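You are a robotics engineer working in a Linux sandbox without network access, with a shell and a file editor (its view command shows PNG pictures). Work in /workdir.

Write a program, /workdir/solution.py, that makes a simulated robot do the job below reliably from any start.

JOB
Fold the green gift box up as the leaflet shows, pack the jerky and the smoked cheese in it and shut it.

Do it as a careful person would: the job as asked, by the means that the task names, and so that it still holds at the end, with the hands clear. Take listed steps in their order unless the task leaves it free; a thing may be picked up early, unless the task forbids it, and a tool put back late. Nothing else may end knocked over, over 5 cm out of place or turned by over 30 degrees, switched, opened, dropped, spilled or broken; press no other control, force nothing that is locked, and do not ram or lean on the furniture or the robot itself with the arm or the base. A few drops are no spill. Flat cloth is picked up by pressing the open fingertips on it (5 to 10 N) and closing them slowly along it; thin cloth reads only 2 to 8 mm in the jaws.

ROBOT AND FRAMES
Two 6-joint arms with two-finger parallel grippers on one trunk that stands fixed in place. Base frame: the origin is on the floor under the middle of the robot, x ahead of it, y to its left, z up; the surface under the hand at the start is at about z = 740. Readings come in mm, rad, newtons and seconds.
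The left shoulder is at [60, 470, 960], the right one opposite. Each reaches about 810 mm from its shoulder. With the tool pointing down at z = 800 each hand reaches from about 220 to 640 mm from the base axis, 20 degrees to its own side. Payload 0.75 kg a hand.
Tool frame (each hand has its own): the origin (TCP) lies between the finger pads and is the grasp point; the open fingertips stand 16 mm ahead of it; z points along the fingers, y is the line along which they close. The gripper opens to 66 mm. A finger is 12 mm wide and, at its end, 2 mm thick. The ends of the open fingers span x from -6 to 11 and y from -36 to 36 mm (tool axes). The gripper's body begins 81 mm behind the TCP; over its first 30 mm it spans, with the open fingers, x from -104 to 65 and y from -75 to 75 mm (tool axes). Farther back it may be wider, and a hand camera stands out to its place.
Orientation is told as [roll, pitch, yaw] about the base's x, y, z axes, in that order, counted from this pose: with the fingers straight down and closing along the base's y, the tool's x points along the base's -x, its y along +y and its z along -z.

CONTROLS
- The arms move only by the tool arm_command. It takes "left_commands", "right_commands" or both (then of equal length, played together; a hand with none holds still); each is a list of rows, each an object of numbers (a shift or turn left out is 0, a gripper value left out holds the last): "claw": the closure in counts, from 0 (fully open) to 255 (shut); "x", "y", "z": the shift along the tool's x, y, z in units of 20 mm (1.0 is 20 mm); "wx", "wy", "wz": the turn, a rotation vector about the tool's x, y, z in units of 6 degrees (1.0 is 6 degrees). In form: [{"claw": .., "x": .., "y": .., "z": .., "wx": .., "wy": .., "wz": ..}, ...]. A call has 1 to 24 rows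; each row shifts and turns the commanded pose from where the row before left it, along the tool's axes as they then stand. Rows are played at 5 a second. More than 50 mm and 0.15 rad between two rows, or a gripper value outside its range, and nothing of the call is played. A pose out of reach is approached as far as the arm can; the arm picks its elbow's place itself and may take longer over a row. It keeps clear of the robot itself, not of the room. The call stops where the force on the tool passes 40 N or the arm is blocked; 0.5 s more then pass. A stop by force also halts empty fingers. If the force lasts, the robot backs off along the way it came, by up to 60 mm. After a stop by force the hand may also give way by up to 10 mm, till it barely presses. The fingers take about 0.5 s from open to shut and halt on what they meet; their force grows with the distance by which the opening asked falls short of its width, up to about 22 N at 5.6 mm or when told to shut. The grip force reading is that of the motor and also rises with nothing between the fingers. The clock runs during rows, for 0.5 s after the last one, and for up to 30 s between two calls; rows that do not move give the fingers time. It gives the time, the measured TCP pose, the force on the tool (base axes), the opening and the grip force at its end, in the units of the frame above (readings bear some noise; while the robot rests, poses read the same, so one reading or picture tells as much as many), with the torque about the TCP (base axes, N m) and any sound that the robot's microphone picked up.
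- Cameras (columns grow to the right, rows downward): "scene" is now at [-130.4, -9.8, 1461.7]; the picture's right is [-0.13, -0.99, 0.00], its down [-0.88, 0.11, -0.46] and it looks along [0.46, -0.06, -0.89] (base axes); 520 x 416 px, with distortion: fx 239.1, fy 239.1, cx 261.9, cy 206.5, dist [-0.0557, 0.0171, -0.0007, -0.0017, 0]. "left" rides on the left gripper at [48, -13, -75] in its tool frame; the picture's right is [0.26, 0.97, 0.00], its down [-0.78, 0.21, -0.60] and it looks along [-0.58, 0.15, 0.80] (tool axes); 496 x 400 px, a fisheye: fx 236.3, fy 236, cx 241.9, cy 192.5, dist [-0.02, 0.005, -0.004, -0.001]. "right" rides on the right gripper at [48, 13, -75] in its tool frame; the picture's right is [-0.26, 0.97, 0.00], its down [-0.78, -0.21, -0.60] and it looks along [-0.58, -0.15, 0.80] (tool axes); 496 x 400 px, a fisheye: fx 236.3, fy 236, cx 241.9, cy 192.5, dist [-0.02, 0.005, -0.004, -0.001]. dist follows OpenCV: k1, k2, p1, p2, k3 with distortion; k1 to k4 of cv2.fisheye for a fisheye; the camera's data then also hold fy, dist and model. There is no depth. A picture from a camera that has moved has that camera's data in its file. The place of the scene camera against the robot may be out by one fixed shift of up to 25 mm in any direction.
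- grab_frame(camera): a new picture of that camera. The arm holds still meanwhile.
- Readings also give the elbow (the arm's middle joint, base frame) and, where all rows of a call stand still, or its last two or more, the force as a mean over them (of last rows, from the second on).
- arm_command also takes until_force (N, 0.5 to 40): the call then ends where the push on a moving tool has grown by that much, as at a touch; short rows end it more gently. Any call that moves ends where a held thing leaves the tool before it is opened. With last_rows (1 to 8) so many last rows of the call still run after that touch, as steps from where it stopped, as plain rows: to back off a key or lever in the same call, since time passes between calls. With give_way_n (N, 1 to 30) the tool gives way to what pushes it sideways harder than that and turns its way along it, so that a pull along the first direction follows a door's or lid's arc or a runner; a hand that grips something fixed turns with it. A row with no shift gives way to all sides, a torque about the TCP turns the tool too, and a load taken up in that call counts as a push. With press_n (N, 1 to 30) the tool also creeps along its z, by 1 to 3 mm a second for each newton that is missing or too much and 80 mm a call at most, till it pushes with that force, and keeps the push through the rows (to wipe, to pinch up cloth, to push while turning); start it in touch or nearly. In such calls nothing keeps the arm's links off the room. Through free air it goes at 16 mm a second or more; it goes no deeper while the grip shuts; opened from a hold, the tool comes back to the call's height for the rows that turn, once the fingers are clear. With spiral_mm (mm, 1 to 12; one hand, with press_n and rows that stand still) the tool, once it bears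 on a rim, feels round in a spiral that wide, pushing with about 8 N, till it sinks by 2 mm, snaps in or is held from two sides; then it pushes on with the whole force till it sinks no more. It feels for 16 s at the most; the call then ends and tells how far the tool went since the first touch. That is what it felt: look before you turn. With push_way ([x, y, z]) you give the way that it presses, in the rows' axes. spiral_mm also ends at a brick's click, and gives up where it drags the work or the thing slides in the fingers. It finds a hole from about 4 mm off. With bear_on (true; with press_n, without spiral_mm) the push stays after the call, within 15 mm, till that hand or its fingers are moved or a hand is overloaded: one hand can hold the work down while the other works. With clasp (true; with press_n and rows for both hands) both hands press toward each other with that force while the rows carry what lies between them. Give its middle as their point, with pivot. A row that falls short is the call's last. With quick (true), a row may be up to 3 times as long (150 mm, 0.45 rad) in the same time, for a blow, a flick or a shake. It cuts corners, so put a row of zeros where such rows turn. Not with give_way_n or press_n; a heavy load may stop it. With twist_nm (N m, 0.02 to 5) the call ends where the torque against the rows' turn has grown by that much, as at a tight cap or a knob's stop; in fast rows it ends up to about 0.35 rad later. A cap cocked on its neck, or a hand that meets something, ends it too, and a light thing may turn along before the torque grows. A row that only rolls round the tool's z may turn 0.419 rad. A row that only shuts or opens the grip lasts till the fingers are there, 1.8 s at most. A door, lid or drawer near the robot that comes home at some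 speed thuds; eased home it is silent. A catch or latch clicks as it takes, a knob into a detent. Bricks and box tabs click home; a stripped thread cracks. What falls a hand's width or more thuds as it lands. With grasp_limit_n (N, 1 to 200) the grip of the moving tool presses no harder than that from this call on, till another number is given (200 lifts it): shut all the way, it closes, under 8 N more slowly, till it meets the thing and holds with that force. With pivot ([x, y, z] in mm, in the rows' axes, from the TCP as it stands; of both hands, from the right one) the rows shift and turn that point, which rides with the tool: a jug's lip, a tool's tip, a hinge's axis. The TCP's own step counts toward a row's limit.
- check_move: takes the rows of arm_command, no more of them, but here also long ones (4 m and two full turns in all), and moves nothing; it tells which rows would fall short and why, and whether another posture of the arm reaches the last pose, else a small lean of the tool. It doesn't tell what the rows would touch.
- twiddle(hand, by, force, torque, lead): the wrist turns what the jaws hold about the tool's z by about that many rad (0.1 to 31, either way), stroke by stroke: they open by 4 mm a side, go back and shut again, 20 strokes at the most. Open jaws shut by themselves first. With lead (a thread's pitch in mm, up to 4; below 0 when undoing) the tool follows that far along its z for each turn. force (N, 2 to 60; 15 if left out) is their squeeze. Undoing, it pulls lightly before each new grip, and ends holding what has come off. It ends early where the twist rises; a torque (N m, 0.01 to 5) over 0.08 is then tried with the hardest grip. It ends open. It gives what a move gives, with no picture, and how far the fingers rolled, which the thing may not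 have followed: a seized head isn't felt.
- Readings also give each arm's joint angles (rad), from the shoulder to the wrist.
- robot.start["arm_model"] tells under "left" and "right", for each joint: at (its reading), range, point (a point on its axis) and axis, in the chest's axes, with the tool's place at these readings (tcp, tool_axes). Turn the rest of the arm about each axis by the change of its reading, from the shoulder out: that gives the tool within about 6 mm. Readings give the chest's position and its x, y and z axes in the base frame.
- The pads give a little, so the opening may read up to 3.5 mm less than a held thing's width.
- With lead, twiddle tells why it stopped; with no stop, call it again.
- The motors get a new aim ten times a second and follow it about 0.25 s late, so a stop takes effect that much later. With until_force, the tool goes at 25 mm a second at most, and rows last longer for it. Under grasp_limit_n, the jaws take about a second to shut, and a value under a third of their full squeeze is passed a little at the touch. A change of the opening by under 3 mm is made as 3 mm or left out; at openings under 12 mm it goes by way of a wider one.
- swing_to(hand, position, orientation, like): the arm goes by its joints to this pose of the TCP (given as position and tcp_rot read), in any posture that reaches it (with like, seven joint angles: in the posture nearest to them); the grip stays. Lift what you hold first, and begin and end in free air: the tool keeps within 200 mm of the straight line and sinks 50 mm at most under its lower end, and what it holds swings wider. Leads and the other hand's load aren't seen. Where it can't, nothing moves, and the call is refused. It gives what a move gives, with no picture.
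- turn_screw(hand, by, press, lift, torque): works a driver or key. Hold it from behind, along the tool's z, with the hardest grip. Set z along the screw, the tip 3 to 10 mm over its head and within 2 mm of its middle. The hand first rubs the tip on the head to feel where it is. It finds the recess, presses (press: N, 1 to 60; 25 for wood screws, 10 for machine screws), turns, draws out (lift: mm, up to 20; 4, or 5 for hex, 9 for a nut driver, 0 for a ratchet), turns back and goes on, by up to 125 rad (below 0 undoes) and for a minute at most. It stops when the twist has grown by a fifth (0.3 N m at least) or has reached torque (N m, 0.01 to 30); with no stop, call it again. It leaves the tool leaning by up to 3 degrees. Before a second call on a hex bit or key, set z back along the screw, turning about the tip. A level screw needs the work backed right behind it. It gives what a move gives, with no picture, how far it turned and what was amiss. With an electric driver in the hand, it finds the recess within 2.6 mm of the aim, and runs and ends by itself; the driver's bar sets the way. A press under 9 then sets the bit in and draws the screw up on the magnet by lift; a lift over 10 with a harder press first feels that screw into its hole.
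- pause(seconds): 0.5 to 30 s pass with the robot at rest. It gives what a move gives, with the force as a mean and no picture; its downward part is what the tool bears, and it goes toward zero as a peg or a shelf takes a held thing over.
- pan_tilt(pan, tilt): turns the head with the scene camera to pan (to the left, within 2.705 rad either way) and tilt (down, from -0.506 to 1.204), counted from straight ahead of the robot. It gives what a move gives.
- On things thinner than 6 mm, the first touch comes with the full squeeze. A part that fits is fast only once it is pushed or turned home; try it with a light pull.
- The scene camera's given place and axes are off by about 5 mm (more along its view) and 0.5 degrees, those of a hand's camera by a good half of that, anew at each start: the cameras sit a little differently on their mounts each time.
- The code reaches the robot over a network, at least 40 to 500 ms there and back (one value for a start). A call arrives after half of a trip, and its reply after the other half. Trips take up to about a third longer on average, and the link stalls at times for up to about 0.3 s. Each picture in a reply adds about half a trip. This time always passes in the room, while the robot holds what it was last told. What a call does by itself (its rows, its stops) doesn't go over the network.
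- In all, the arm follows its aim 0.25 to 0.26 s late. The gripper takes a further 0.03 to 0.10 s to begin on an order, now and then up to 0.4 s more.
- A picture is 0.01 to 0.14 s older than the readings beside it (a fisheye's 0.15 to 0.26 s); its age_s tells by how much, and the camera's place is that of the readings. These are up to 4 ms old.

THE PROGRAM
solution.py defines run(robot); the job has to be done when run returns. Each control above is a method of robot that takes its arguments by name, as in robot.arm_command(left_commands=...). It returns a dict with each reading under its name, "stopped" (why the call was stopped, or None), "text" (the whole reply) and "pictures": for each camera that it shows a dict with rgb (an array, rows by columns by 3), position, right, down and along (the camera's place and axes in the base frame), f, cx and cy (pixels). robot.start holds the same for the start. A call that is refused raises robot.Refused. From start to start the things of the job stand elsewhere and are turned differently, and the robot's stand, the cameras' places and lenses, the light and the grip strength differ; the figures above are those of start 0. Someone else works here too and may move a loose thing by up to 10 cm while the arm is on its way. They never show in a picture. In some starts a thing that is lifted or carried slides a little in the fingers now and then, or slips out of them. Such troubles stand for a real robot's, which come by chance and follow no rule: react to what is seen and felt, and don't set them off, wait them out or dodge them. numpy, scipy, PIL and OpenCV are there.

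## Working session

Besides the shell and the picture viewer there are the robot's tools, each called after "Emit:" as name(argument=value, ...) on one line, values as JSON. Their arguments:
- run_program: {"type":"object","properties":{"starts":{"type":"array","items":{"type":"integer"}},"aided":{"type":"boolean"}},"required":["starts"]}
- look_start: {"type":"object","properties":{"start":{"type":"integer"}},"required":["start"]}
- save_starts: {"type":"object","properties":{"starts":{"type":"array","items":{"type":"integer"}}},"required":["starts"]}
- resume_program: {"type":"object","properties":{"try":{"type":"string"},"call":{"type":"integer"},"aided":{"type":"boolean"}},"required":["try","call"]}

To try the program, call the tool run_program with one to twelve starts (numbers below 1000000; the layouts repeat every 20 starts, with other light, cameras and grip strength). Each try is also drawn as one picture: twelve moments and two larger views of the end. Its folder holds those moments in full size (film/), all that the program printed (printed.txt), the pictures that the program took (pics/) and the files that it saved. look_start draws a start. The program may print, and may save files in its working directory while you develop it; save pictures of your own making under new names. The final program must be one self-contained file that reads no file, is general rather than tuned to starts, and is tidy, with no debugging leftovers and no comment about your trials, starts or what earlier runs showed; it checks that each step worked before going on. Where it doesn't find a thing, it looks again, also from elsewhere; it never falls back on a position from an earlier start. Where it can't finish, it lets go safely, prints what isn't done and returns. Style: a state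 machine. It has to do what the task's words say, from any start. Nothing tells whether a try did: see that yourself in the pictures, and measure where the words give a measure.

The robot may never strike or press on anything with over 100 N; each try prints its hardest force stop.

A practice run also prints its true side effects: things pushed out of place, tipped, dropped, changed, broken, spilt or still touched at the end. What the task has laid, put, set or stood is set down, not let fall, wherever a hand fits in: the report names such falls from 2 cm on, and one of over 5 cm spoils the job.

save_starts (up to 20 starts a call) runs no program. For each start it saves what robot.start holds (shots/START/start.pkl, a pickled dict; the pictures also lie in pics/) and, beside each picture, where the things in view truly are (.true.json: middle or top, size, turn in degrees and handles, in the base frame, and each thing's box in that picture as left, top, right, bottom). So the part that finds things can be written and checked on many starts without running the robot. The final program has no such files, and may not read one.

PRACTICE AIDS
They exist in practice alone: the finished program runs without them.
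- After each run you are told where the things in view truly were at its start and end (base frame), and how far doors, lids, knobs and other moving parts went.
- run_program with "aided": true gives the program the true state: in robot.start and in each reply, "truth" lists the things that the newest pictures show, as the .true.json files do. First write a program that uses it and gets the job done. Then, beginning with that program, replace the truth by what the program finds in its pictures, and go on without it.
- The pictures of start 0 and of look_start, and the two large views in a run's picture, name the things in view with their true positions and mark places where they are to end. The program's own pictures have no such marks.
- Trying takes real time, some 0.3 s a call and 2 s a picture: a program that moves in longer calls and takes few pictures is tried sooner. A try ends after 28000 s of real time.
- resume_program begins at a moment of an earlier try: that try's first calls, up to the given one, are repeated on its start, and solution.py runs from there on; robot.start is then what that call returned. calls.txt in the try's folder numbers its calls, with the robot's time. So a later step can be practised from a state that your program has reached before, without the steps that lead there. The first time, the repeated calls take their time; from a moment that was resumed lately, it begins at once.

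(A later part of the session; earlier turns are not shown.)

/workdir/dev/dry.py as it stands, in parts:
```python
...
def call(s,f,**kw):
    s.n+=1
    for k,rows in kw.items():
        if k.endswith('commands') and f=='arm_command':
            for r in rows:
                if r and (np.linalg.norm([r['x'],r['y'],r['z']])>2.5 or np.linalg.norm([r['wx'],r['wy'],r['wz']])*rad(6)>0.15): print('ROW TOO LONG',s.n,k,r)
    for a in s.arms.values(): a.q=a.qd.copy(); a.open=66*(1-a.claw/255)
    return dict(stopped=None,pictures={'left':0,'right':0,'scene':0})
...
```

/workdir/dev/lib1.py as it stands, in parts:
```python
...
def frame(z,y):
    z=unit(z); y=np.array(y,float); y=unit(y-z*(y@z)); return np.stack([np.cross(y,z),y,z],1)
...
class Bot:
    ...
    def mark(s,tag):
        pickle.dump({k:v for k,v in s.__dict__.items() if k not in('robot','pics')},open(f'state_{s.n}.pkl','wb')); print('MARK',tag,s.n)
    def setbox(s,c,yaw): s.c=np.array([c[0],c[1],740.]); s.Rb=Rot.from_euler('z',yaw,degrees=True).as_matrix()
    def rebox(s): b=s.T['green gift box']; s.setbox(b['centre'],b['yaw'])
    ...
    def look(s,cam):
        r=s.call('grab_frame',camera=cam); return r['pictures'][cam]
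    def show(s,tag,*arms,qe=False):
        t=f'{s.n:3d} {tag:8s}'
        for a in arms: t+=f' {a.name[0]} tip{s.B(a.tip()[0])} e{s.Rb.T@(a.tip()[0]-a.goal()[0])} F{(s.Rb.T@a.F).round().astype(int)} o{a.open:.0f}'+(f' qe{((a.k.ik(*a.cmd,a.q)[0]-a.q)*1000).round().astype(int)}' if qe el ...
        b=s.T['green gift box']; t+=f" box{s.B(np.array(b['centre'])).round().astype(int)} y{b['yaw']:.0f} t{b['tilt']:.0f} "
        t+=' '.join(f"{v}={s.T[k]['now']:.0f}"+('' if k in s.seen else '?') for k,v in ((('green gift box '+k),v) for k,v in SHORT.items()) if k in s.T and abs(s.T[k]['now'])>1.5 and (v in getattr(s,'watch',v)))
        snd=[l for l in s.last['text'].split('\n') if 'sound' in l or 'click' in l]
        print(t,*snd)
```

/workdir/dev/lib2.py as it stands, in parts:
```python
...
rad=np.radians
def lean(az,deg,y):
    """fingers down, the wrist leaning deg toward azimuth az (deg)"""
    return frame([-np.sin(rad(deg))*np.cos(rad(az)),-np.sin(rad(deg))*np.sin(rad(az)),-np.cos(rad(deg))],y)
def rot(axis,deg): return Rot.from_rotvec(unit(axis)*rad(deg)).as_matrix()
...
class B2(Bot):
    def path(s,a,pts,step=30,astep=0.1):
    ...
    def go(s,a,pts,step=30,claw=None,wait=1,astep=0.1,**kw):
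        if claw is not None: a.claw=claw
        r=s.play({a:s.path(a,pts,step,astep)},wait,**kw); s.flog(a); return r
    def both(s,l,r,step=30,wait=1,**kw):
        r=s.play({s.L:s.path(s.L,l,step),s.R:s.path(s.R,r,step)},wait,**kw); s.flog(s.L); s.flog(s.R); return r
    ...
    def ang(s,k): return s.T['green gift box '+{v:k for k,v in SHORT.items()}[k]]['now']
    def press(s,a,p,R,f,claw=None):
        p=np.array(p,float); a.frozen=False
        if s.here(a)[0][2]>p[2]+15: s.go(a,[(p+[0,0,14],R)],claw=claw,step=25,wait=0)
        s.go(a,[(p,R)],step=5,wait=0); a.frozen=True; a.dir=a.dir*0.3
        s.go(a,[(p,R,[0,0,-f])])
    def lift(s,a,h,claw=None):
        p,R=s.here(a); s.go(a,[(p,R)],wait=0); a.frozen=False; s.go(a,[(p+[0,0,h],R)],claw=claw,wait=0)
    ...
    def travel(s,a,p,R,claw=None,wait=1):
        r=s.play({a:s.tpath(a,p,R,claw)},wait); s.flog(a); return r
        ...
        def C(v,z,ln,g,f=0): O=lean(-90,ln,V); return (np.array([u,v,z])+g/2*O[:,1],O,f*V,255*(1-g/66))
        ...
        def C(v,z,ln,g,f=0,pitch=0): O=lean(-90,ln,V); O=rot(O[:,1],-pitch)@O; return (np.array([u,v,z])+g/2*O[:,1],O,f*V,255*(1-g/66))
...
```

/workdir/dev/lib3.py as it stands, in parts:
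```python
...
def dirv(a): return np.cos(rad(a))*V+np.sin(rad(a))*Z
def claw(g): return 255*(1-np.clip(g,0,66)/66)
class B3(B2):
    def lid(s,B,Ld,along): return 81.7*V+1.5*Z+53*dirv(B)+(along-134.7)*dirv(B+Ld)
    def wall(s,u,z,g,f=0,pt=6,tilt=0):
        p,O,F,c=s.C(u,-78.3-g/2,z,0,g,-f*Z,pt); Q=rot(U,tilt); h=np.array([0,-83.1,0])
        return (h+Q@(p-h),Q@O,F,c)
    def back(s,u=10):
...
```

Emit:
resume_program(try="044_start0", call=181, aided=true)

```text
start 0: the program ran to its end; ended at 500 s after 54 calls; force stops 0; side effects: jerky box front is still touched; jerky box inner is still touched; picture: runs/045_start0/film.png
truly, at the start (base frame, mm): green gift box middle [338.0, 16.0, 741.0], turned 1.0 degrees; jerky middle [381.0, -315.0, 750.0], turned 174.0 degrees; green gift box inside top [338.0, 17.0, 743.0], turned 1.0 degrees; smoked cheese middle [466.0, -228.0, 751.0], turned 161.0 degrees; green gift box left side middle [224.0, 14.0, 741.0], turned to -0.0 degrees (shut 90.0, open 0.0); green gift box back wall middle [336.0, 124.0, 741.0], turned to -0.0 degrees (shut 90.0, open 0.0); green gift box left back ear middle [223.0, 122.0, 741.0], turned to 0.0 degrees (shut 90.0, open 0.0); green gift box front wall middle [339.0, -93.0, 741.0], turned to -0.0 degrees (shut 90.0, open 0.0); green gift box left front ear middle [226.0, -93.0, 741.0], turned to -0.0 degrees (shut 90.0, open 0.0); condenser middle [408.0, -513.0, 748.0], turned -90.0 degrees; green gift box wall top middle [340.0, -122.0, 741.0], turned to -0.0 degrees (shut 90.0, open 0.0); breaker points middle [333.0, -513.0, 748.0], turned -90.0 degrees; green gift box right side middle [451.0, 17.0, 741.0], turned to -0.0 degrees (shut 90.0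, open 0.0); green gift box inner wall middle [340.0, -152.0, 741.0], turned to -0.0 degrees (shut 90.0, open 0.0); green gift box right back ear middle [449.0, 125.0, 741.0], turned to 0.0 degrees (shut 90.0, open 0.0); green gift box right front ear middle [452.0, -90.0, 741.0], turned to -0.0 degrees (shut 90.0, open 0.0)
truly, at the end (base frame, mm): green gift box middle [349.0, 42.0, 741.0], turned -2.0 degrees; jerky middle [381.0, -315.0, 750.0], turned 174.0 degrees; green gift box inside top [349.0, 44.0, 743.0], turned -2.0 degrees; smoked cheese middle [466.0, -228.0, 751.0], turned 161.0 degrees; green gift box inner wall middle [347.0, -33.0, 769.0], turned to 92.8 degrees (shut 90.0, open 0.0); green gift box front wall middle [346.0, -39.0, 768.0], turned to 89.6 degrees (shut 90.0, open 0.0); green gift box wall top middle [347.0, -36.0, 795.0], turned to 87.8 degrees (shut 90.0, open 0.0); green gift box right side middle [436.0, 40.0, 768.0], turned to 89.1 degrees (shut 90.0, open 0.0); green gift box lid flap middle [358.0, 305.0, 879.0], turned to -4.7 degrees (shut 90.0, open 0.0); green gift box left side middle [262.0, 45.0, 768.0], turned to 89.1 degrees (shut 90.0, open 0.0); green gift box right lid wing middle [446.0, 215.0, 837.0], turned to 62.9 degrees (shut 90.0, open 0.0); green gift box right back ear middle [409.0, 121.0, 768.0], turned to 85.1 degrees (shut 90.0, open 0.0); green gift box left back ear middle [294.0, 124.0, 768.0], turned to 86.0 degrees (shut 90.0, open 0.0); green gift box back wall middle [353.0, 145.0, 758.0], turned to 37.7 degrees (shut 90.0, open 0.0); green gift box lid middle [355.0, 227.0, 821.0], turned to -0.0 degrees (shut 90.0, open 0.0); green gift box left lid wing middle [267.0, 220.0, 838.0], turned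 to 73.7 degrees (shut 90.0, open 0.0)
truly, parts that move: green gift box left side turns from 90 (shut) to 0 (open) degrees: -0 at the start, -0 to 89.2 on the way, 89.1 at the end; green gift box back wall turns from 90 (shut) to 0 (open) degrees: -0 at the start, -1.7 to 90.5 on the way, 37.7 at the end; green gift box left back ear turns from 90 (shut) to 0 (open) degrees: 0 at the start, 0 to 86 on the way, 86 at the end; green gift box front wall turns from 90 (shut) to 0 (open) degrees: -0 at the start, -0 to 90.6 on the way, 89.6 at the end; green gift box left front ear turns from 90 (shut) to 0 (open) degrees: -0 at the start, -0 to 90 on the way, 89.6 at the end; green gift box wall top turns from 90 (shut) to 0 (open) degrees: -0 at the start, -0 to 88.9 on the way, 87.8 at the end; green gift box right side turns from 90 (shut) to 0 (open) degrees: -0 at the start, -0 to 89.2 on the way, 89.1 at the end; green gift box inner wall turns from 90 (shut) to 0 (open) degrees: -0 at the start, -0 to 124.1 on the way, 92.8 at the end
 232.1 160.2] e[-1.  -1.7 -1.4] F[ 0  0 -5] o24 box[0 0 1] y0 t0 B=36? Lw=66 Fl=-5
MARK turned 203
208 around   l tip[-77.8 197.2  98.1] e[-3.1 -2.4 -0.9] F[-2  2 -6] o66 box[0 0 1] y0 t0 B=40 Lw=66 Fl=-4
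209 squeeze  l tip[-71.7 195.5  99.4] e[-4.3 -3.  -1.3] F[-4  2 -6] o43 r tip[ 10.5 -75.1  16.4] e[ 0.5 -1.8  0.4] F[-2 -7 19] o8 box[2 1 1] y-1 t0 B=40 Lw=88 Fl=-4
210 squeeze  l tip[-66.8 196.8  98.1] e[-5.1 -2.5 -1.5] F[-6  3 -5] o33 r tip[ 10.7 -74.4  16.2] e[ 0.7 -1.1  0.2] F[-3 -5 18] o8 box[3 1 1] y-2 t0 B=39 Lw=104 Fl=-5
STOP stopped in row 5 (left hand): the held thing left the tool; the commanded pose is now the 
212 squeeze  l tip[-59.1 200.6  95.9] e[-2.8 -1.6  0.3] F[-4  1  0] o17 r tip[ 12.3 -74.1  16.1] e[ 2.3 -0.8  0.1] F[4 4 9] o9 box[6 2 2] y-3 t0 B=40 Lid=-3 Lw=127
214 held     l tip[-57.7 200.3  96.3] e[-1.5 -1.8  0.8] F[-4  1  0] o17 box[6 2 2] y-3 t0 B=40 Lid=-4 Lw=127
215 off      l tip[-85.4 207.8  90.6] e[ 2.3 -1.3  4.8] F[ 3 -2  4] o66 box[7 3 1] y-4 t0 B=40? Lw=74 Fl=-2
MARK wing 216
219 wing     l tip[118.7 207.7 109.9] e[ 2.1 -0.   4.6] F[1 0 3] o40 box[0 0 1] y-3 t0 B=38? Lw=74? Fl=-2
220 pinch    l tip[118.5 207.8 109.2] e[1.9 0.  3.9] F[2 0 3] o2 box[0 0 2] y-3 t0 B=38? Lid=-2 Lw=74? Fl=-2
221 turn     l tip[ 60.7 190.6 129.8] e[ 1.6 -0.3  3.7] F[ 7 -2 -3] o3 r tip[ 10.7 -75.6  16.1] e[2.4 0.3 0.1] F[1 0 8] o9 box[0 0 1] y-4 t0 B=38? Lw=74 Rw=120 Fl=-9
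223 open     l tip[ 95.7 232.3 169.1] e[3.3 2.8 3.3] F[ 1  0 -6] o24 box[0 0 1] y-4 t0 B=38? Lw=74? Rw=63 Fl=-5
MARK turned 223
CLEAR call 227 hands 99 table -2
CLEAR call 228 hands 99 table 4
228 around   l tip[ 76.4 195.4 105.4] e[2.1 0.6 3.2] F[ 9  0 -7] o66 box[-1  0  1] y-3 t0 B=40 Lw=74? Rw=63 Fl=-5
229 squeeze  l tip[ 70.4 194.  107.1] e[3.5 0.3 3.5] F[ 0  0 -5] o44 r tip[ 10.3 -75.3  16.1] e[2.  0.6 0.1] F[1 0 9] o8 box[-3  0  2] y-2 t0 B=49 Lw=74? Rw=65 Fl=-5
230 squeeze  l tip[ 64.  194.4 105.9] e[ 2.8 -0.1  3.3] F[-1  0 -4] o33 r tip[ 10.3 -75.3  16.1] e[2.  0.6 0.1] F[1 2 8] o8 box[-3  0  1] y-2 t0 B=51 Lw=74? Rw=63 Fl=-5
231 squeeze  l tip[ 58.5 197.8 100.8] e[2.8 0.1 2.3] F[-1  1 -5] o17 r tip[ 10.4 -75.3  16.1] e[2.1 0.6 0.1] F[2 0 8] o8 box[-3  0  1] y-2 t0 B=49 Lw=74? Rw=63 Fl=-5
233 held     l tip[ 59.3 197.4 101.4] e[ 3.5 -0.2  2.9] F[ 0  0 -5] o17 box[-3  0  2] y-2 t0 B=49 Lw=74? Rw=63 Fl=-5
CLEAR call 234 hands 99 table 8
234 off      l tip[ 92.1 204.6  93.2] e[ 4.7 -0.2  4. ] F[-10   1   3] o66 box[-3  0  1] y-2 t0 B=49? Lw=74? Rw=63 Fl=-5
MARK wing 235
```

```bash
cd /workdir; head -24 runs/045_start0/printed.txt | cut -c1-220; python3 dev/mont.py 045 : 3 0.85
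```

```text
186 clamp    r tip[  8.8 -78.4  16.6] e[-1.2 -0.1 -1.4] F[ 7 11 -1] o8 box[-1 -2  2] y-1 t0 
187 tilt     r tip[  8.1 -85.6  16.8] e[-1.9 -2.5 -1.9] F[6 9 0] o8 box[-2 -8 21] y0 t14 B=-2
189 mouth    l tip[ -2.3 281.2  84. ] e[-2.3 -3.8 -1. ] F[3 0 3] o66 box[-2 -9 21] y0 t14 B=-2?
190 untilt   r tip[  9.7 -81.8  16.7] e[-0.3 -3.5  0.7] F[-4 -8 21] o8 box[ 0 -6  2] y0 t0 B=-2? Lid=7
191 raise    l tip[ -0.8 172.9 177.2] e[-0.8 -1.3 -0.6] F[-1  1 -7] o66 r tip[  9.9 -81.7  16.7] e[-0.1 -3.4  0.7] F[-2 -7 21] o8 box[ 0 -6  2] y0 t1 B=-2? Lid=14 Fl=2
192 raise    l tip[ -2.5  66.9 207.3] e[-2.5 -0.6 -2.6] F[-6  9 -2] o66 r tip[  9.9 -81.4  16.5] e[-0.1 -3.1  0.5] F[-2 -4 22] o8 box[ 0 -6  2] y0 t0 B=-2? Lid=12
193 raise    l tip[ -1.9  16.6 202.6] e[-1.9 -1.4 -3.1] F[-7 10 -3] o66 r tip[  9.9 -81.4  16.5] e[-0.1 -3.1  0.5] F[-1 -4 21] o8 box[ 0 -6  2] y0 t0 B=90 Lid=11
196 lower    l tip[ -1.2 224.6 143.6] e[-1.2 -0.5 -0.8] F[ 1 -1  3] o66 box[ 0 -5  1] y0 t0 B=90?
197 off      l tip[ -0.9 274.4 192.3] e[-0.9 -0.2 -1.6] F[ 0  0 -6] o66 box[ 0 -5  1] y0 t0 B=38
MARK back 197
199 wing     l tip[-119.5  210.8  101.8] e[-2.9  0.1  0.2] F[-4  4  4] o40 box[0 0 1] y0 t0 B=38?
200 pinch    l tip[-118.2  210.5  101.6] e[-1.6 -0.3 -0. ] F[-3  4  6] o2 box[0 0 1] y0 t0 B=38?
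201 turn     l tip[-59.  194.5 122.3] e[ 0.1  0.2 -0.5] F[-7  4  4] o2 r tip[ 10.2 -76.2  16.3] e[ 0.2 -2.9  0.3] F[-4 -8 20] o8 box[0 0 1] y0 t0 B=36 Lw=126 Fl=-17
203 open     l tip[-93.4 232.1 160.2] e[-1.  -1.7 -1.4] F[ 0  0 -5] o24 box[0 0 1] y0 t0 B=36? Lw=66 Fl=-5
MARK turned 203
208 around   l tip[-77.8 197.2  98.1] e[-3.1 -2.4 -0.9] F[-2  2 -6] o66 box[0 0 1] y0 t0 B=40 Lw=66 Fl=-4
209 squeeze  l tip[-71.7 195.5  99.4] e[-4.3 -3.  -1.3] F[-4  2 -6] o43 r tip[ 10.5 -75.1  16.4] e[ 0.5 -1.8  0.4] F[-2 -7 19] o8 box[2 1 1] y-1 t0 B=40 Lw=88 Fl=-4
210 squeeze  l tip[-66.8 196.8  98.1] e[-5.1 -2.5 -1.5] F[-6  3 -5] o33 r tip[ 10.7 -74.4  16.2] e[ 0.7 -1.1  0.2] F[-3 -5 18] o8 box[3 1 1] y-2 t0 B=39 Lw=104 Fl=-5
STOP stopped in row 5 (left hand): the held thing left the tool; the commanded pose is now the 
212 squeeze  l tip[-59.1 200.6  95.9] e[-2.8 -1.6  0.3] F[-4  1  0] o17 r tip[ 12.3 -74.1  16.1] e[ 2.3 -0.8  0.1] F[4 4 9] o9 box[6 2 2] y-3 t0 B=40 Lid=-3 Lw=127
214 held     l tip[-57.7 200.3  96.3] e[-1.5 -1.8  0.8] F[-4  1  0] o17 box[6 2 2] y-3 t0 B=40 Lid=-4 Lw=127
215 off      l tip[-85.4 207.8  90.6] e[ 2.3 -1.3  4.8] F[ 3 -2  4] o66 box[7 3 1] y-4 t0 B=40? Lw=74 Fl=-2
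MARK wing 216
219 wing     l tip[118.7 207.7 109.9] e[ 2.1 -0.   4.6] F[1 0 3] o40 box[0 0 1] y-3 t0 B=38? Lw=74? Fl=-2
```

View /workdir/v.png

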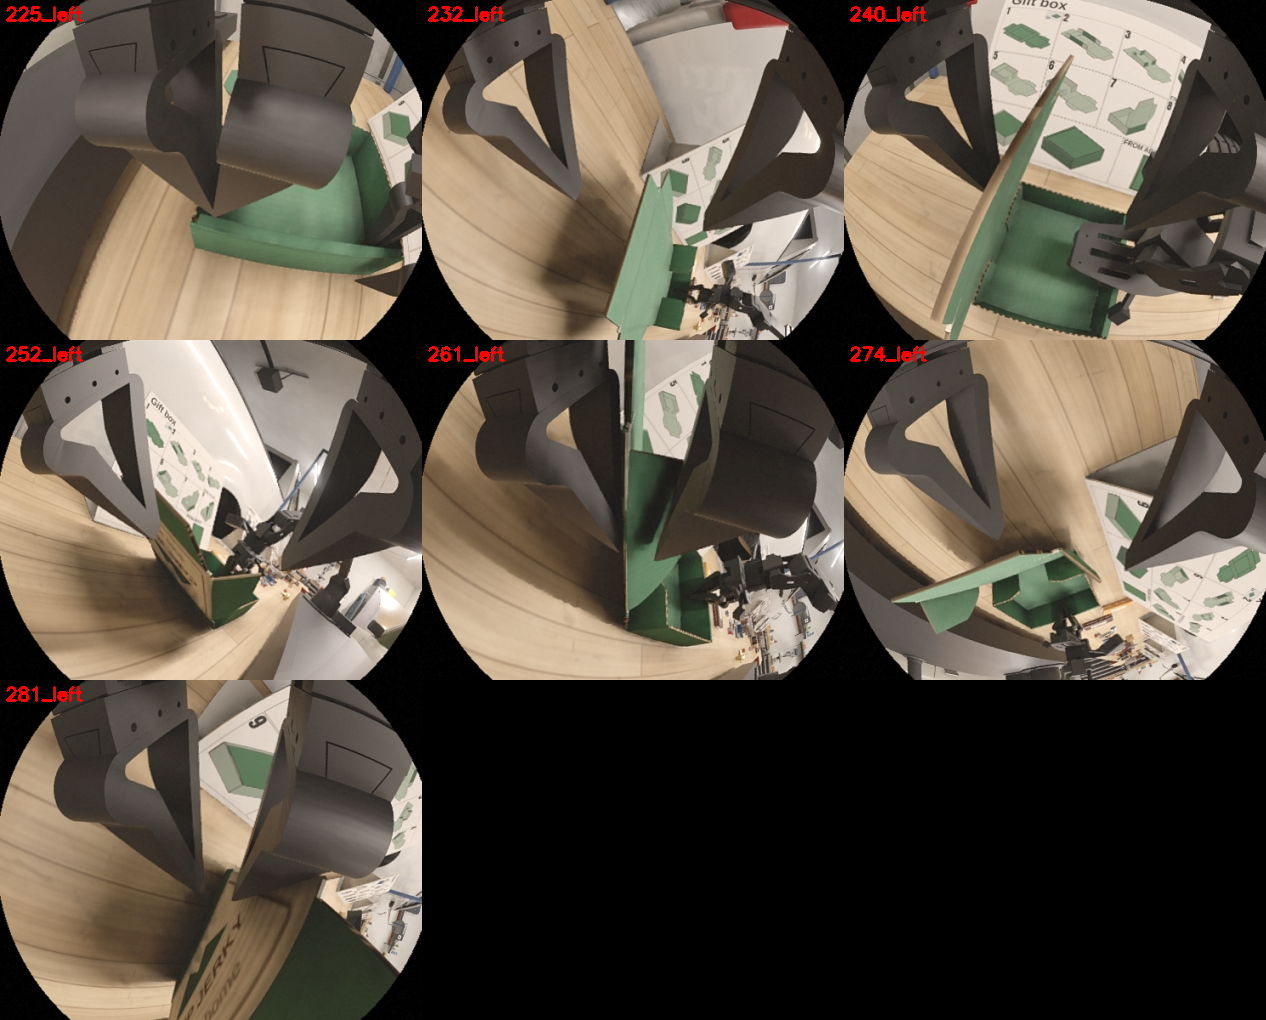

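```bash
cd /workdir
cat >> dev/lib3.py <<'E'
    def wing(s,su,top=156,gam=33,hold=4):
        L=s.L; B,Ld=s.ang('B'),s.ang('Lid'); e=dirv(B+Ld); n=np.cross(U,e); w=su*U
        d=lambda a: np.cos(rad(a))*w+np.sin(rad(a))*n
        def P(a,g=0,out=0):
            b=np.cos(rad(g))*e+np.sin(rad(g))*d(a); k=g/gam
            return (s.lid(B,Ld,245+3*k)+81.6*w+(35-2*k)*d(a)+out*b,frame(-b,np.cross(-e,d(a))))
        s.travel(L,*P(0,0,100),claw(40)); s.go(L,[P(0)]); s.show('wing',L)
        s.go(L,[(*P(0),None,255)],wait=3,grasp_limit_n=200); s.show('pinch',L)
        s.go(L,[P(a) for a in np.linspace(0,88,12)[1:]+0]+[P(80),P(72)],astep=.142,wait=0); s.show('turn',L)
        s.go(L,[(*P(72),None,claw(14)),P(72),P(72,gam),(*P(72,gam),None,255)],astep=.142,wait=3); s.show('regrip',L)
        s.go(L,[P(a,gam) for a in np.linspace(72,top-16,10)[1:]],astep=.142,wait=1); s.show('turn',L)
        s.go(L,[P(a,gam) for a in (top-8,top)],astep=.142,wait=1); s.call('pause',seconds=hold); s.look('left'); s.show('turn',L,s.R)
        s.go(L,[P(a,gam) for a in np.linspace(top,90,9)[1:]],astep=.142,wait=0)
        s.go(L,[(*P(90,gam),None,claw(24)),P(90,gam),P(90,gam,50)]); s.show('open',L)
        s.go(L,[(P(90,gam,50)[0]+50*e,P(90,gam)[1])],wait=0)
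E
echo "045_start0 197" > dev/resume.txt
cat > solution.py <<'E'
import sys; sys.path.insert(0,'/workdir/dev')
from lib3 import *
def run(robot):
    b=B3(robot,pickle.load(open('/workdir/dev/cal0.pkl','rb'))); L,R=b.L,b.R; b.watch='B Lid Lw Rw Fl'.split(); b.rebox()
    b.wing(-1); b.rebox(); b.mark('wing')
    b.wing(1); b.rebox(); b.look('left'); b.mark('wing')
E
Q=1 python3 dev/dry.py
```

```text
199 wing ('l', array([ 18,   4, 156,  88,  50, -66]))
200 pinch ('l', array([ 18,   4, 156,  88,  50, -66]))
201 turn ('l', array([ 21,   0, 150,  82,  49,  19]))
202 regrip ('l', array([ 47, -10, 142,  13,  28, 108]))
203 turn ('l', array([ 24,  14, 119,  36,  68, 127]))
206 turn ('l', array([ 19,  20, 117,  41,  73, 134]))
208 open ('l', array([ 38, -12, 131,  17,  52, 113]))
MARK wing 209
211 wing ('l', array([  8,  30, 106,  63,  60, 141]))
212 pinch ('l', array([  8,  30, 106,  63,  60, 141]))
213 turn ('l', array([ 12,  24, 111,  64,  58,  72]))
214 regrip ('l', array([ 23,  25,  92,  22,  67, 112]))
215 turn ('l', array([ 29,   5, 132,  61,  14,  19]))
218 turn ('l', array([ 27,   6, 140, 123,  19, -58]))
220 open ('l', array([ 24,  13, 100,  18,  61, 101]))
MARK wing 222
```

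Emit:
resume_program(try="045_start0", call=197, aided=true)

```text
start 0: the program ran to its end; ended at 478 s after 25 calls; force stops 0; side effects: jerky box front is still touched; jerky box inner is still touched; picture: runs/046_start0/film.png
truly, at the start (base frame, mm): green gift box middle [338.0, 16.0, 741.0], turned 1.0 degrees; jerky middle [381.0, -315.0, 750.0], turned 174.0 degrees; green gift box inside top [338.0, 17.0, 743.0], turned 1.0 degrees; smoked cheese middle [466.0, -228.0, 751.0], turned 161.0 degrees; green gift box left side middle [224.0, 14.0, 741.0], turned to -0.0 degrees (shut 90.0, open 0.0); green gift box back wall middle [336.0, 124.0, 741.0], turned to -0.0 degrees (shut 90.0, open 0.0); green gift box left back ear middle [223.0, 122.0, 741.0], turned to 0.0 degrees (shut 90.0, open 0.0); green gift box front wall middle [339.0, -93.0, 741.0], turned to -0.0 degrees (shut 90.0, open 0.0); green gift box left front ear middle [226.0, -93.0, 741.0], turned to -0.0 degrees (shut 90.0, open 0.0); condenser middle [408.0, -513.0, 748.0], turned -90.0 degrees; green gift box wall top middle [340.0, -122.0, 741.0], turned to -0.0 degrees (shut 90.0, open 0.0); breaker points middle [333.0, -513.0, 748.0], turned -90.0 degrees; green gift box right side middle [451.0, 17.0, 741.0], turned to -0.0 degrees (shut 90.0, open 0.0); green gift box inner wall middle [340.0, -152.0, 741.0], turned to -0.0 degrees (shut 90.0, open 0.0); green gift box right back ear middle [449.0, 125.0, 741.0], turned to 0.0 degrees (shut 90.0, open 0.0); green gift box right front ear middle [452.0, -90.0, 741.0], turned to -0.0 degrees (shut 90.0, open 0.0)
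truly, at the end (base frame, mm): green gift box middle [345.0, 42.0, 741.0], turned 0.0 degrees; jerky middle [381.0, -315.0, 750.0], turned 174.0 degrees; green gift box inside top [345.0, 44.0, 743.0], turned 0.0 degrees; smoked cheese middle [466.0, -228.0, 751.0], turned 161.0 degrees; green gift box inner wall middle [345.0, -33.0, 769.0], turned to 92.8 degrees (shut 90.0, open 0.0); green gift box front wall middle [345.0, -39.0, 768.0], turned to 90.0 degrees (shut 90.0, open 0.0); green gift box wall top middle [345.0, -36.0, 795.0], turned to 87.8 degrees (shut 90.0, open 0.0); green gift box right front ear middle [403.0, -36.0, 768.0], turned to 89.6 degrees (shut 90.0, open 0.0); green gift box left front ear middle [288.0, -36.0, 768.0], turned to 89.6 degrees (shut 90.0, open 0.0); green gift box right side middle [432.0, 42.0, 768.0], turned to 89.1 degrees (shut 90.0, open 0.0); green gift box lid flap middle [344.0, 309.0, 875.0], turned to 1.5 degrees (shut 90.0, open 0.0); green gift box left side middle [258.0, 42.0, 768.0], turned to 89.1 degrees (shut 90.0, open 0.0); green gift box right lid wing middle [428.0, 220.0, 836.0], turned to 86.4 degrees (shut 90.0, open 0.0); green gift box right back ear middle [402.0, 123.0, 768.0], turned to 85.1 degrees (shut 90.0, open 0.0); green gift box left back ear middle [287.0, 122.0, 768.0], turned to 86.0 degrees (shut 90.0, open 0.0); green gift box lid middle [344.0, 229.0, 818.0], turned to -2.5 degrees (shut 90.0, open 0.0)
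truly, parts that move: green gift box left side turns from 90 (shut) to 0 (open) degrees: -0 at the start, -0 to 89.2 on the way, 89.1 at the end; green gift box back wall turns from 90 (shut) to 0 (open) degrees: -0 at the start, -1.7 to 90.5 on the way, 37.5 at the end; green gift box left back ear turns from 90 (shut) to 0 (open) degrees: 0 at the start, 0 to 90 on the way, 86 at the end; green gift box front wall turns from 90 (shut) to 0 (open) degrees: -0 at the start, -0 to 90.4 on the way, 90 at the end; green gift box left front ear turns from 90 (shut) to 0 (open) degrees: -0 at the start, -0 to 89.8 on the way, 89.6 at the end; green gift box wall top turns from 90 (shut) to 0 (open) degrees: -0 at the start, -0 to 87.9 on the way, 87.8 at the end; green gift box right side turns from 90 (shut) to 0 (open) degrees: -0 at the start, -0 to 89.2 on the way, 89.1 at the end; green gift box inner wall turns from 90 (shut) to 0 (open) degrees: -0 at the start, -0 to 92.8 on the way, 92.8 at the end
199 wing     l tip[-119.6  210.7  101.8] e[-3.   0.   0.2] F[-4  2  3] o40 box[0 0 1] y0 t0 B=38
200 pinch    l tip[-119.4  210.5  101.2] e[-2.8 -0.2 -0.4] F[-4  3  4] o2 box[0 0 1] y0 t0 B=38
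201 turn     l tip[-93.1 188.8 127.9] e[-0.7 -1.5 -0. ] F[5 3 0] o2 box[0 0 1] y0 t0 B=34 Lid=5 Lw=72
202 regrip   l tip[-94.6 190.8 126.9] e[-2.8 -3.1 -1.3] F[-4  3  1] o2 box[0 1 1] y0 t0 B=38 Lw=70
203 turn     l tip[-58.6 198.1 119.1] e[-2.3 -2.  -1.1] F[-6  3  0] o2 box[0 1 2] y0 t0 B=38 Lw=136 Fl=-13
206 turn     l tip[-54.2 204.3 112.4] e[-2.8 -0.6 -1.7] F[-7  2  1] o3 r tip[ 10.6 -74.4  16. ] e[ 0.6 -1.1  0. ] F[-2 -5 19] o8 box[0 1 2] y0 t0 B=40 Lid=-5 Lw=148 Fl=-38
208 open     l tip[-83.8 207.5 175.3] e[-2.2 -1.8 -1.4] F[ 0  0 -5] o24 box[0 3 1] y0 t0 B=38 Lw=87 Fl=-19
MARK wing 209
211 wing     l tip[114.1 207.6  99.7] e[-2.5 -2.8 -2.3] F[-7  2  3] o40 box[0 0 1] y0 t0 B=38 Lw=87? Fl=-19
212 pinch    l tip[114.6 207.3  99.7] e[-2.  -3.1 -2.3] F[-8  2  3] o2 box[0 0 1] y0 t0 B=38 Lw=87? Fl=-19
213 turn     l tip[ 90.8 188.1 126.7] e[-1.7 -1.8 -1.6] F[-8  0  1] o2 box[0 0 2] y0 t0 B=40 Lid=-2 Lw=87? Rw=71 Fl=-19
214 regrip   l tip[ 91.1 192.8 128.7] e[-0.7 -0.6  0.1] F[-3  3  2] o2 box[0 1 1] y0 t0 B=41 Lw=87? Rw=70 Fl=-19
215 turn     l tip[ 59.  201.3 122.1] e[2.7 1.6 1.5] F[ 9 -3  0] o2 box[-1  1  1] y1 t0 B=40 Lw=87 Rw=139 Fl=-27
218 turn     l tip[ 54.8 211.9 112. ] e[ 3.3  7.4 -2.5] F[1 4 6] o4 r tip[  9.7 -74.   15.6] e[-0.3  2.3 -0.4] F[-1 -2 16] o9 box[-2  2  1] y1 t0 B=41 Lid=-7 Lw=87 Rw=148 Fl=-40
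220 open     l tip[ 80.4 206.1 175.5] e[-1.2 -2.6 -1.7] F[ 0 -1 -4] o24 box[0 0 1] y0 t0 B=38 Lid=-2 Lw=87? Rw=86
MARK wing 222
```

```bash
cd /workdir
python3 dev/mont.py 046 : 3 0.85
cat >> dev/lib3.py <<'E'
    def flap(s,top=122,low=18,hold=3):
        L=s.L; B,Ld,f0=s.ang('B'),s.ang('Lid'),s.ang('Fl')
        def P(B,f,out=0):
            b=dirv(B+Ld+f); return (s.lid(B,Ld,287.7)+(14+out)*b,frame(-b,-np.cross(U,b)))
        s.travel(L,*P(B,-5,70),claw(50)); s.go(L,[P(B,-5)]); s.show('flap',L)
        s.go(L,[(*P(B,-5),None,255)],wait=3,grasp_limit_n=200); s.show('pinch',L)
        s.go(L,[P(np.interp(f,[0,80],[B,low]),f) for f in np.linspace(-5,top,17)[1:]],astep=.142); s.call('pause',seconds=hold); s.show('turn',L,s.R)
        s.go(L,[P(np.interp(f,[68,top],[B,low]),f) for f in np.linspace(top,68,7)[1:]],astep=.142,wait=0)
        s.go(L,[(*P(B,68),None,claw(24)),P(B,68),P(B,68,50)]); s.show('open',L)
    def pack(s,name,u):
        R=s.R; t=s.T[name]; c=s.B(np.array(t['centre'])); yaw=(t['yaw']+90)%180-90; w=t['size'][1]
        O=s.Rb.T@rot(Z,yaw)@frame(-Z,V); c[2]=7
        s.travel(R,c+100*Z,O,0); s.go(R,[(c+30*Z,O),(c,O)]); s.show('food',R)
        s.go(R,[(c,O,None,255)],wait=7,grasp_limit_n=6); s.show('grip',R)
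        s.go(R,[(c+90*Z,O)]); s.show('lifted',R); s.look('right')
        Q=frame(-Z,U); p=np.array([u,0,10.5])
        s.travel(R,p+87*Z,Q); s.go(R,[(p+20*Z,Q)],wait=0); s.go(R,[(p,Q,-2*Z)],step=6); s.show('set',R); print(s.T[name])
        s.go(R,[(p,Q,None,claw(w+9))],wait=3); s.go(R,[(p+90*Z,Q)]); s.show('out',R); print(s.T[name])
    def close(s):
        L,R=s.L,s.R; W=s.wall
        def K(v,z,el,f=0*Z): O=frame(-dirv(el),-np.cross(U,dirv(el))); return (v*V+z*Z+33*O[:,1],O,f,0)
        def T(th,along,el,f=0*Z):
            p=s.lid(90,90-th,134.7+along)-2.5*np.cross(U,dirv(180-th)); return K(p[1],p[2],el,f)
        s.travel(R,*W(0,80,30)[:2],claw(30)); s.go(R,[W(0,18,30)]); s.go(R,[W(0,18,0)],wait=3,grasp_limit_n=200); s.go(R,[W(0,16,0,10)]); s.show('clamp',R); s.rebox()
        s.travel(L,*K(300,150,30)[:2],0); s.go(L,[K(270,92,25),K(215,85,25)]); s.show('under',L)
        s.go(L,[K(165,100,30),K(125,118,38),T(90,68,45),T(84,65,46,-V)],step=15); s.show('upright',L,R); s.mark('upright')
        Cr=lambda v,z,ln,g,f=0: s.C(0,v,z,ln,g,f*V,4)
        s.go(R,[W(0,18,0),Cr(-83.5,22,0,18),Cr(-83.5,38,0,18,2),Cr(-83.5,39,15,20,2),Cr(-83.5,40,32,24,3)],wait=0); s.show('lean',L,R)
        N=lambda th,f: f*np.cross(U,dirv(180-th))
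        s.go(L,[T(th,a,el,N(th,3)) for th,a,el in((74,62,48),(64,59,50),(56,57,52))],step=8); s.show('fold',L,R); s.look('left')
        s.go(L,[T(th,a,el,N(th,3)) for th,a,el in((48,55,54),(44,54,55))],step=5); s.show('wings',L,R); s.look('right'); s.mark('wings')
        s.go(R,[Cr(-90,50,40,24),Cr(-125,75,58,0)],wait=0)
        s.go(L,[T(th,a,el,N(th,3)) for th,a,el in((36,53,55),(28,52,55),(22,52,55))],step=5); s.show('low',L,R); s.look('right'); s.mark('low')
    def tuck(s,r=25):
        L,R=s.L,s.R
        def K(v,z,el,f=0*Z): O=frame(-dirv(el),-np.cross(U,dirv(el))); return (v*V+z*Z+33*O[:,1],O,f,0)
        def T(th,along,el,f=0*Z):
            p=s.lid(90,90-th,134.7+along)-2.5*np.cross(U,dirv(180-th)); return K(p[1],p[2],el,f)
        def P(th,f,out=0,F=0):
            b=dirv(180-th+f); n=np.cross(U,b); p=s.lid(90,90-th,287.7)+r*b-(2.5+out)*n
            return s.C(0,p[1],p[2],58,0,F*n,4)
        s.go(R,[P(22,60,22),P(22,66)],step=10); s.show('at flap',L,R)
        s.both([T(22,52,55,-3*Z-2*V),T(22,52,55,-3*Z-4*V)],[P(22,85,0,3),P(22,102,0,5),P(22,116,0,7)],step=5,wait=2); s.show('tucked',L,R); s.look('right')
        s.both([T(th,52,55,-4*Z-4*V) for th in(19,16,13)],[P(th,94+th,0,7) for th in(19,16,13)],step=10,wait=2); s.show('in',L,R); s.look('right'); s.mark('in')
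        s.both([T(13,52,55,-5*Z)]*3,[P(13,100,5),P(13,100,35)],step=12); s.show('let go',L,R)
        s.go(L,[T(th,52,55,-f*Z) for th,f in((8,7),(3,10),(0,12))],wait=3); s.show('shut',L)
        s.go(R,[s.C(0,-110,100,40,0)]); s.press(R,[0,-62,57],lean(-90,30,V),10); s.show('press',L,R)
        s.go(R,[([0,-62,56],lean(-90,30,V),-20*Z)],wait=3); s.show('press',L,R); s.mark('pressed')
        s.lift(L,40); s.show('off',L); s.lift(R,50); s.call('pause',seconds=3); s.show('off',R); s.look('right')
E
echo "046_start0 222" > dev/resume.txt
cat > solution.py <<'E'
import sys; sys.path.insert(0,'/workdir/dev')
from lib3 import *
def run(robot):
    b=B3(robot,pickle.load(open('/workdir/dev/cal0.pkl','rb'))); L,R=b.L,b.R; b.watch='B Lid Lw Rw Fl'.split(); b.rebox()
    b.flap(); b.rebox(); b.travel(L,[0,300,220],frame(-dirv(60),-np.cross(U,dirv(60))))
    b.go(R,[b.wall(10,18,0),b.wall(10,18,24),b.wall(10,18,24),b.wall(10,100,24)]); b.look('scene'); b.rebox(); b.mark('flap')
    b.pack('smoked cheese',32); b.pack('jerky',-30); b.look('scene'); b.rebox(); b.mark('packed')
    b.close(); b.tuck()
E
Q=1 python3 dev/dry.py
```

```text
224 flap ('l', array([ -3,  15, 134,  68,  67, -58]))
225 pinch ('l', array([ -3,  15, 134,  68,  67, -58]))
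227 turn ('l', array([ 49,  35, 101, -32,  84,  61]))
229 open ('l', array([ 41,   8, 104, -13,  77,  42]))
MARK flap 232
234 food ('r', array([31, 40, 90, -1, 50, 48]))
235 grip ('r', array([31, 40, 90, -1, 50, 48]))
236 lifted ('r', array([31, 30, 87, -1, 62, 48]))
240 set ('r', array([ 59,  70,  27,  -1,  82, 146]))
{'name': 'smoked cheese', 'centre': [466.0, -228.0, 751.0], 'size': [100.0, 44.0, 22.0], 'yaw': 161.0, 'tilt': 0, 'foot_top_z': [740.0, 762.0]}Traceback (most recent call last):
  File "/workdir/dev/dry.py", line 20, in <module>
    sp=importlib.util.spec_from_file_location('sol','/workdir/solution.py'); m=importlib.util.module_from_spec(sp); sp.loader.exec_module(m); m.run(Fake())
                                                                                                                                              ~~~~~^^^^^^^^
  File "/workdir/solution.py", line 7, in run
    b.pack('smoked cheese',32); b.pack('jerky',-30); b.look('scene'); b.rebox(); b.mark('packed')
    ~~~~~~^^^^^^^^^^^^^^^^^^^^
  File "/workdir/dev/lib3.py", line 83, in pack
    s.go(R,[(p,Q,None,claw(w+9))],wait=3); s.go(R,[(p+90*Z,Q)]); s.show('out',R); print(s.T[name])
                                           ~~~~^^^^^^^^^^^^^^^^
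  File "/workdir/dev/lib2.py", line 20, in go
    r=s.play({a:s.path(a,pts,step,astep)},wait,**kw); s.flog(a); return r
  File "/workdir/dev/lib1.py", line 75, in play
    for a in use: rows[a.name+'_commands'].append(a.row(*paths[a][j]) if a in paths and j<len(paths[a]) else a.row_q())
                                                  ~~~~~^^^^^^^^^^^^^^
  File "/workdir/dev/lib1.py", line 24, in row
    if e>8: raise RuntimeError(f'UNREACH {s.name} {p} {e}')
            ^^^^^^^^^^^^^^^^^^^^^^^^^^^^^^^^^^^^^^^^^^^^^^^
RuntimeError: UNREACH right [377.   42.  840.5] 19.177731174550193
```

View /workdir/v.png

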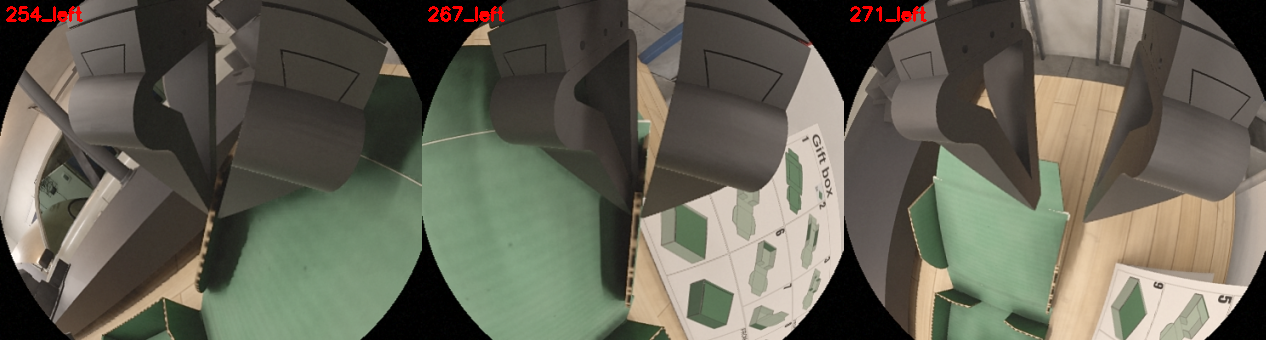

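```bash
cd /workdir; sed -i 's/Q=frame(-Z,U); p=np.array(\[u,0,10.5\])/Q=frame(-Z,-U); p=np.array([u,0,10.5])/' dev/lib3.py
cat > solution.py <<'E'
import sys; sys.path.insert(0,'/workdir/dev')
from lib3 import *
def run(robot):
    b=B3(robot,pickle.load(open('/workdir/dev/cal0.pkl','rb'))); L,R=b.L,b.R; b.watch='B Lid Lw Rw Fl'.split(); b.rebox()
    b.flap(); b.rebox(); b.travel(L,[0,300,220],frame(-dirv(60),-np.cross(U,dirv(60))))
    b.go(R,[b.wall(10,18,0)]); b.setbox(b.c-50*V,0); b.go(R,[b.wall(10,18,0)],step=15)
    b.go(R,[b.wall(10,18,24),b.wall(10,18,24),b.wall(10,100,24)]); b.look('scene'); b.rebox(); b.mark('flap')
    b.pack('smoked cheese',32); b.pack('jerky',-30); b.look('scene'); b.rebox(); b.mark('packed')
    b.close(); b.tuck()
E
Q=1 python3 dev/dry.py | cut -c1-100
```

```text
224 flap ('l', array([ -3,  15, 134,  68,  67, -58]))
225 pinch ('l', array([ -3,  15, 134,  68,  67, -58]))
227 turn ('l', array([ 49,  35, 101, -32,  84,  61]))
229 open ('l', array([ 41,   8, 104, -13,  77,  42]))
MARK flap 234
236 food ('r', array([31, 40, 90, -1, 50, 48]))
237 grip ('r', array([31, 40, 90, -1, 50, 48]))
238 lifted ('r', array([31, 30, 87, -1, 62, 48]))
242 set ('r', array([ 56,  56,  57,  -1,  67, -36]))
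{'name': 'smoked cheese', 'centre': [466.0, -228.0, 751.0], 'size': [100.0, 44.0, 22.0], 'yaw': 161.
244 out ('r', array([ 56,  48,  53,  -1,  78, -36]))
{'name': 'smoked cheese', 'centre': [466.0, -228.0, 751.0], 'size': [100.0, 44.0, 22.0], 'yaw': 161.
246 food ('r', array([ 26,  25, 120,  -1,  34,  30]))
247 grip ('r', array([ 26,  25, 120,  -1,  34,  30]))
248 lifted ('r', array([ 26,  12, 117,  -1,  50,  30]))
252 set ('r', array([ 62,  49,  71,  -1,  60, -31]))
{'name': 'jerky', 'centre': [381.0, -315.0, 750.0], 'size': [112.0, 50.0, 20.0], 'yaw': 174.0, 'tilt
254 out ('r', array([ 62,  41,  67,  -1,  71, -31]))
{'name': 'jerky', 'centre': [381.0, -315.0, 750.0], 'size': [112.0, 50.0, 20.0], 'yaw': 174.0, 'tilt
MARK packed 255
259 clamp ('r', array([56, 38, 91, -8, 47, 58]))
261 under ('l', array([ 12,  34, 131,  91,  64, -75]))
262 upright ('l', array([ 40,  22, 116,  72,  35, -25]))
MARK upright 262
263 lean ('l', array([ 40,  22, 116,  72,  35, -25]))
264 fold ('l', array([ 44,  26, 110,  58,  32,  -8]))
266 wings ('l', array([ 46,  27, 107,  51,  31,   0]))
MARK wings 267
269 low ('l', array([ 47,  30, 105,  53,  30,  -2]))
MARK low 270
271 at flap ('l', array([ 47,  30, 105,  53,  30,  -2]))
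272 tucked ('l', array([ 47,  30, 105,  53,  30,  -2]))
274 in ('l', array([ 47,  32, 105,  54,  29,  -4]))
MARK in 275
276 let go ('l', array([ 47,  32, 105,  54,  29,  -4]))
277 shut ('l', array([ 47,  33, 104,  57,  28,  -6]))
281 press ('l', array([ 47,  33, 104,  57,  28,  -6]))
282 press ('l', array([ 47,  33, 104,  57,  28,  -6]))
MARK pressed 282
284 off ('l', array([ 47,  28, 104,  48,  32,   4]))
287 off ('r', array([ 47,  22, 106,  35,  35,  17]))
```

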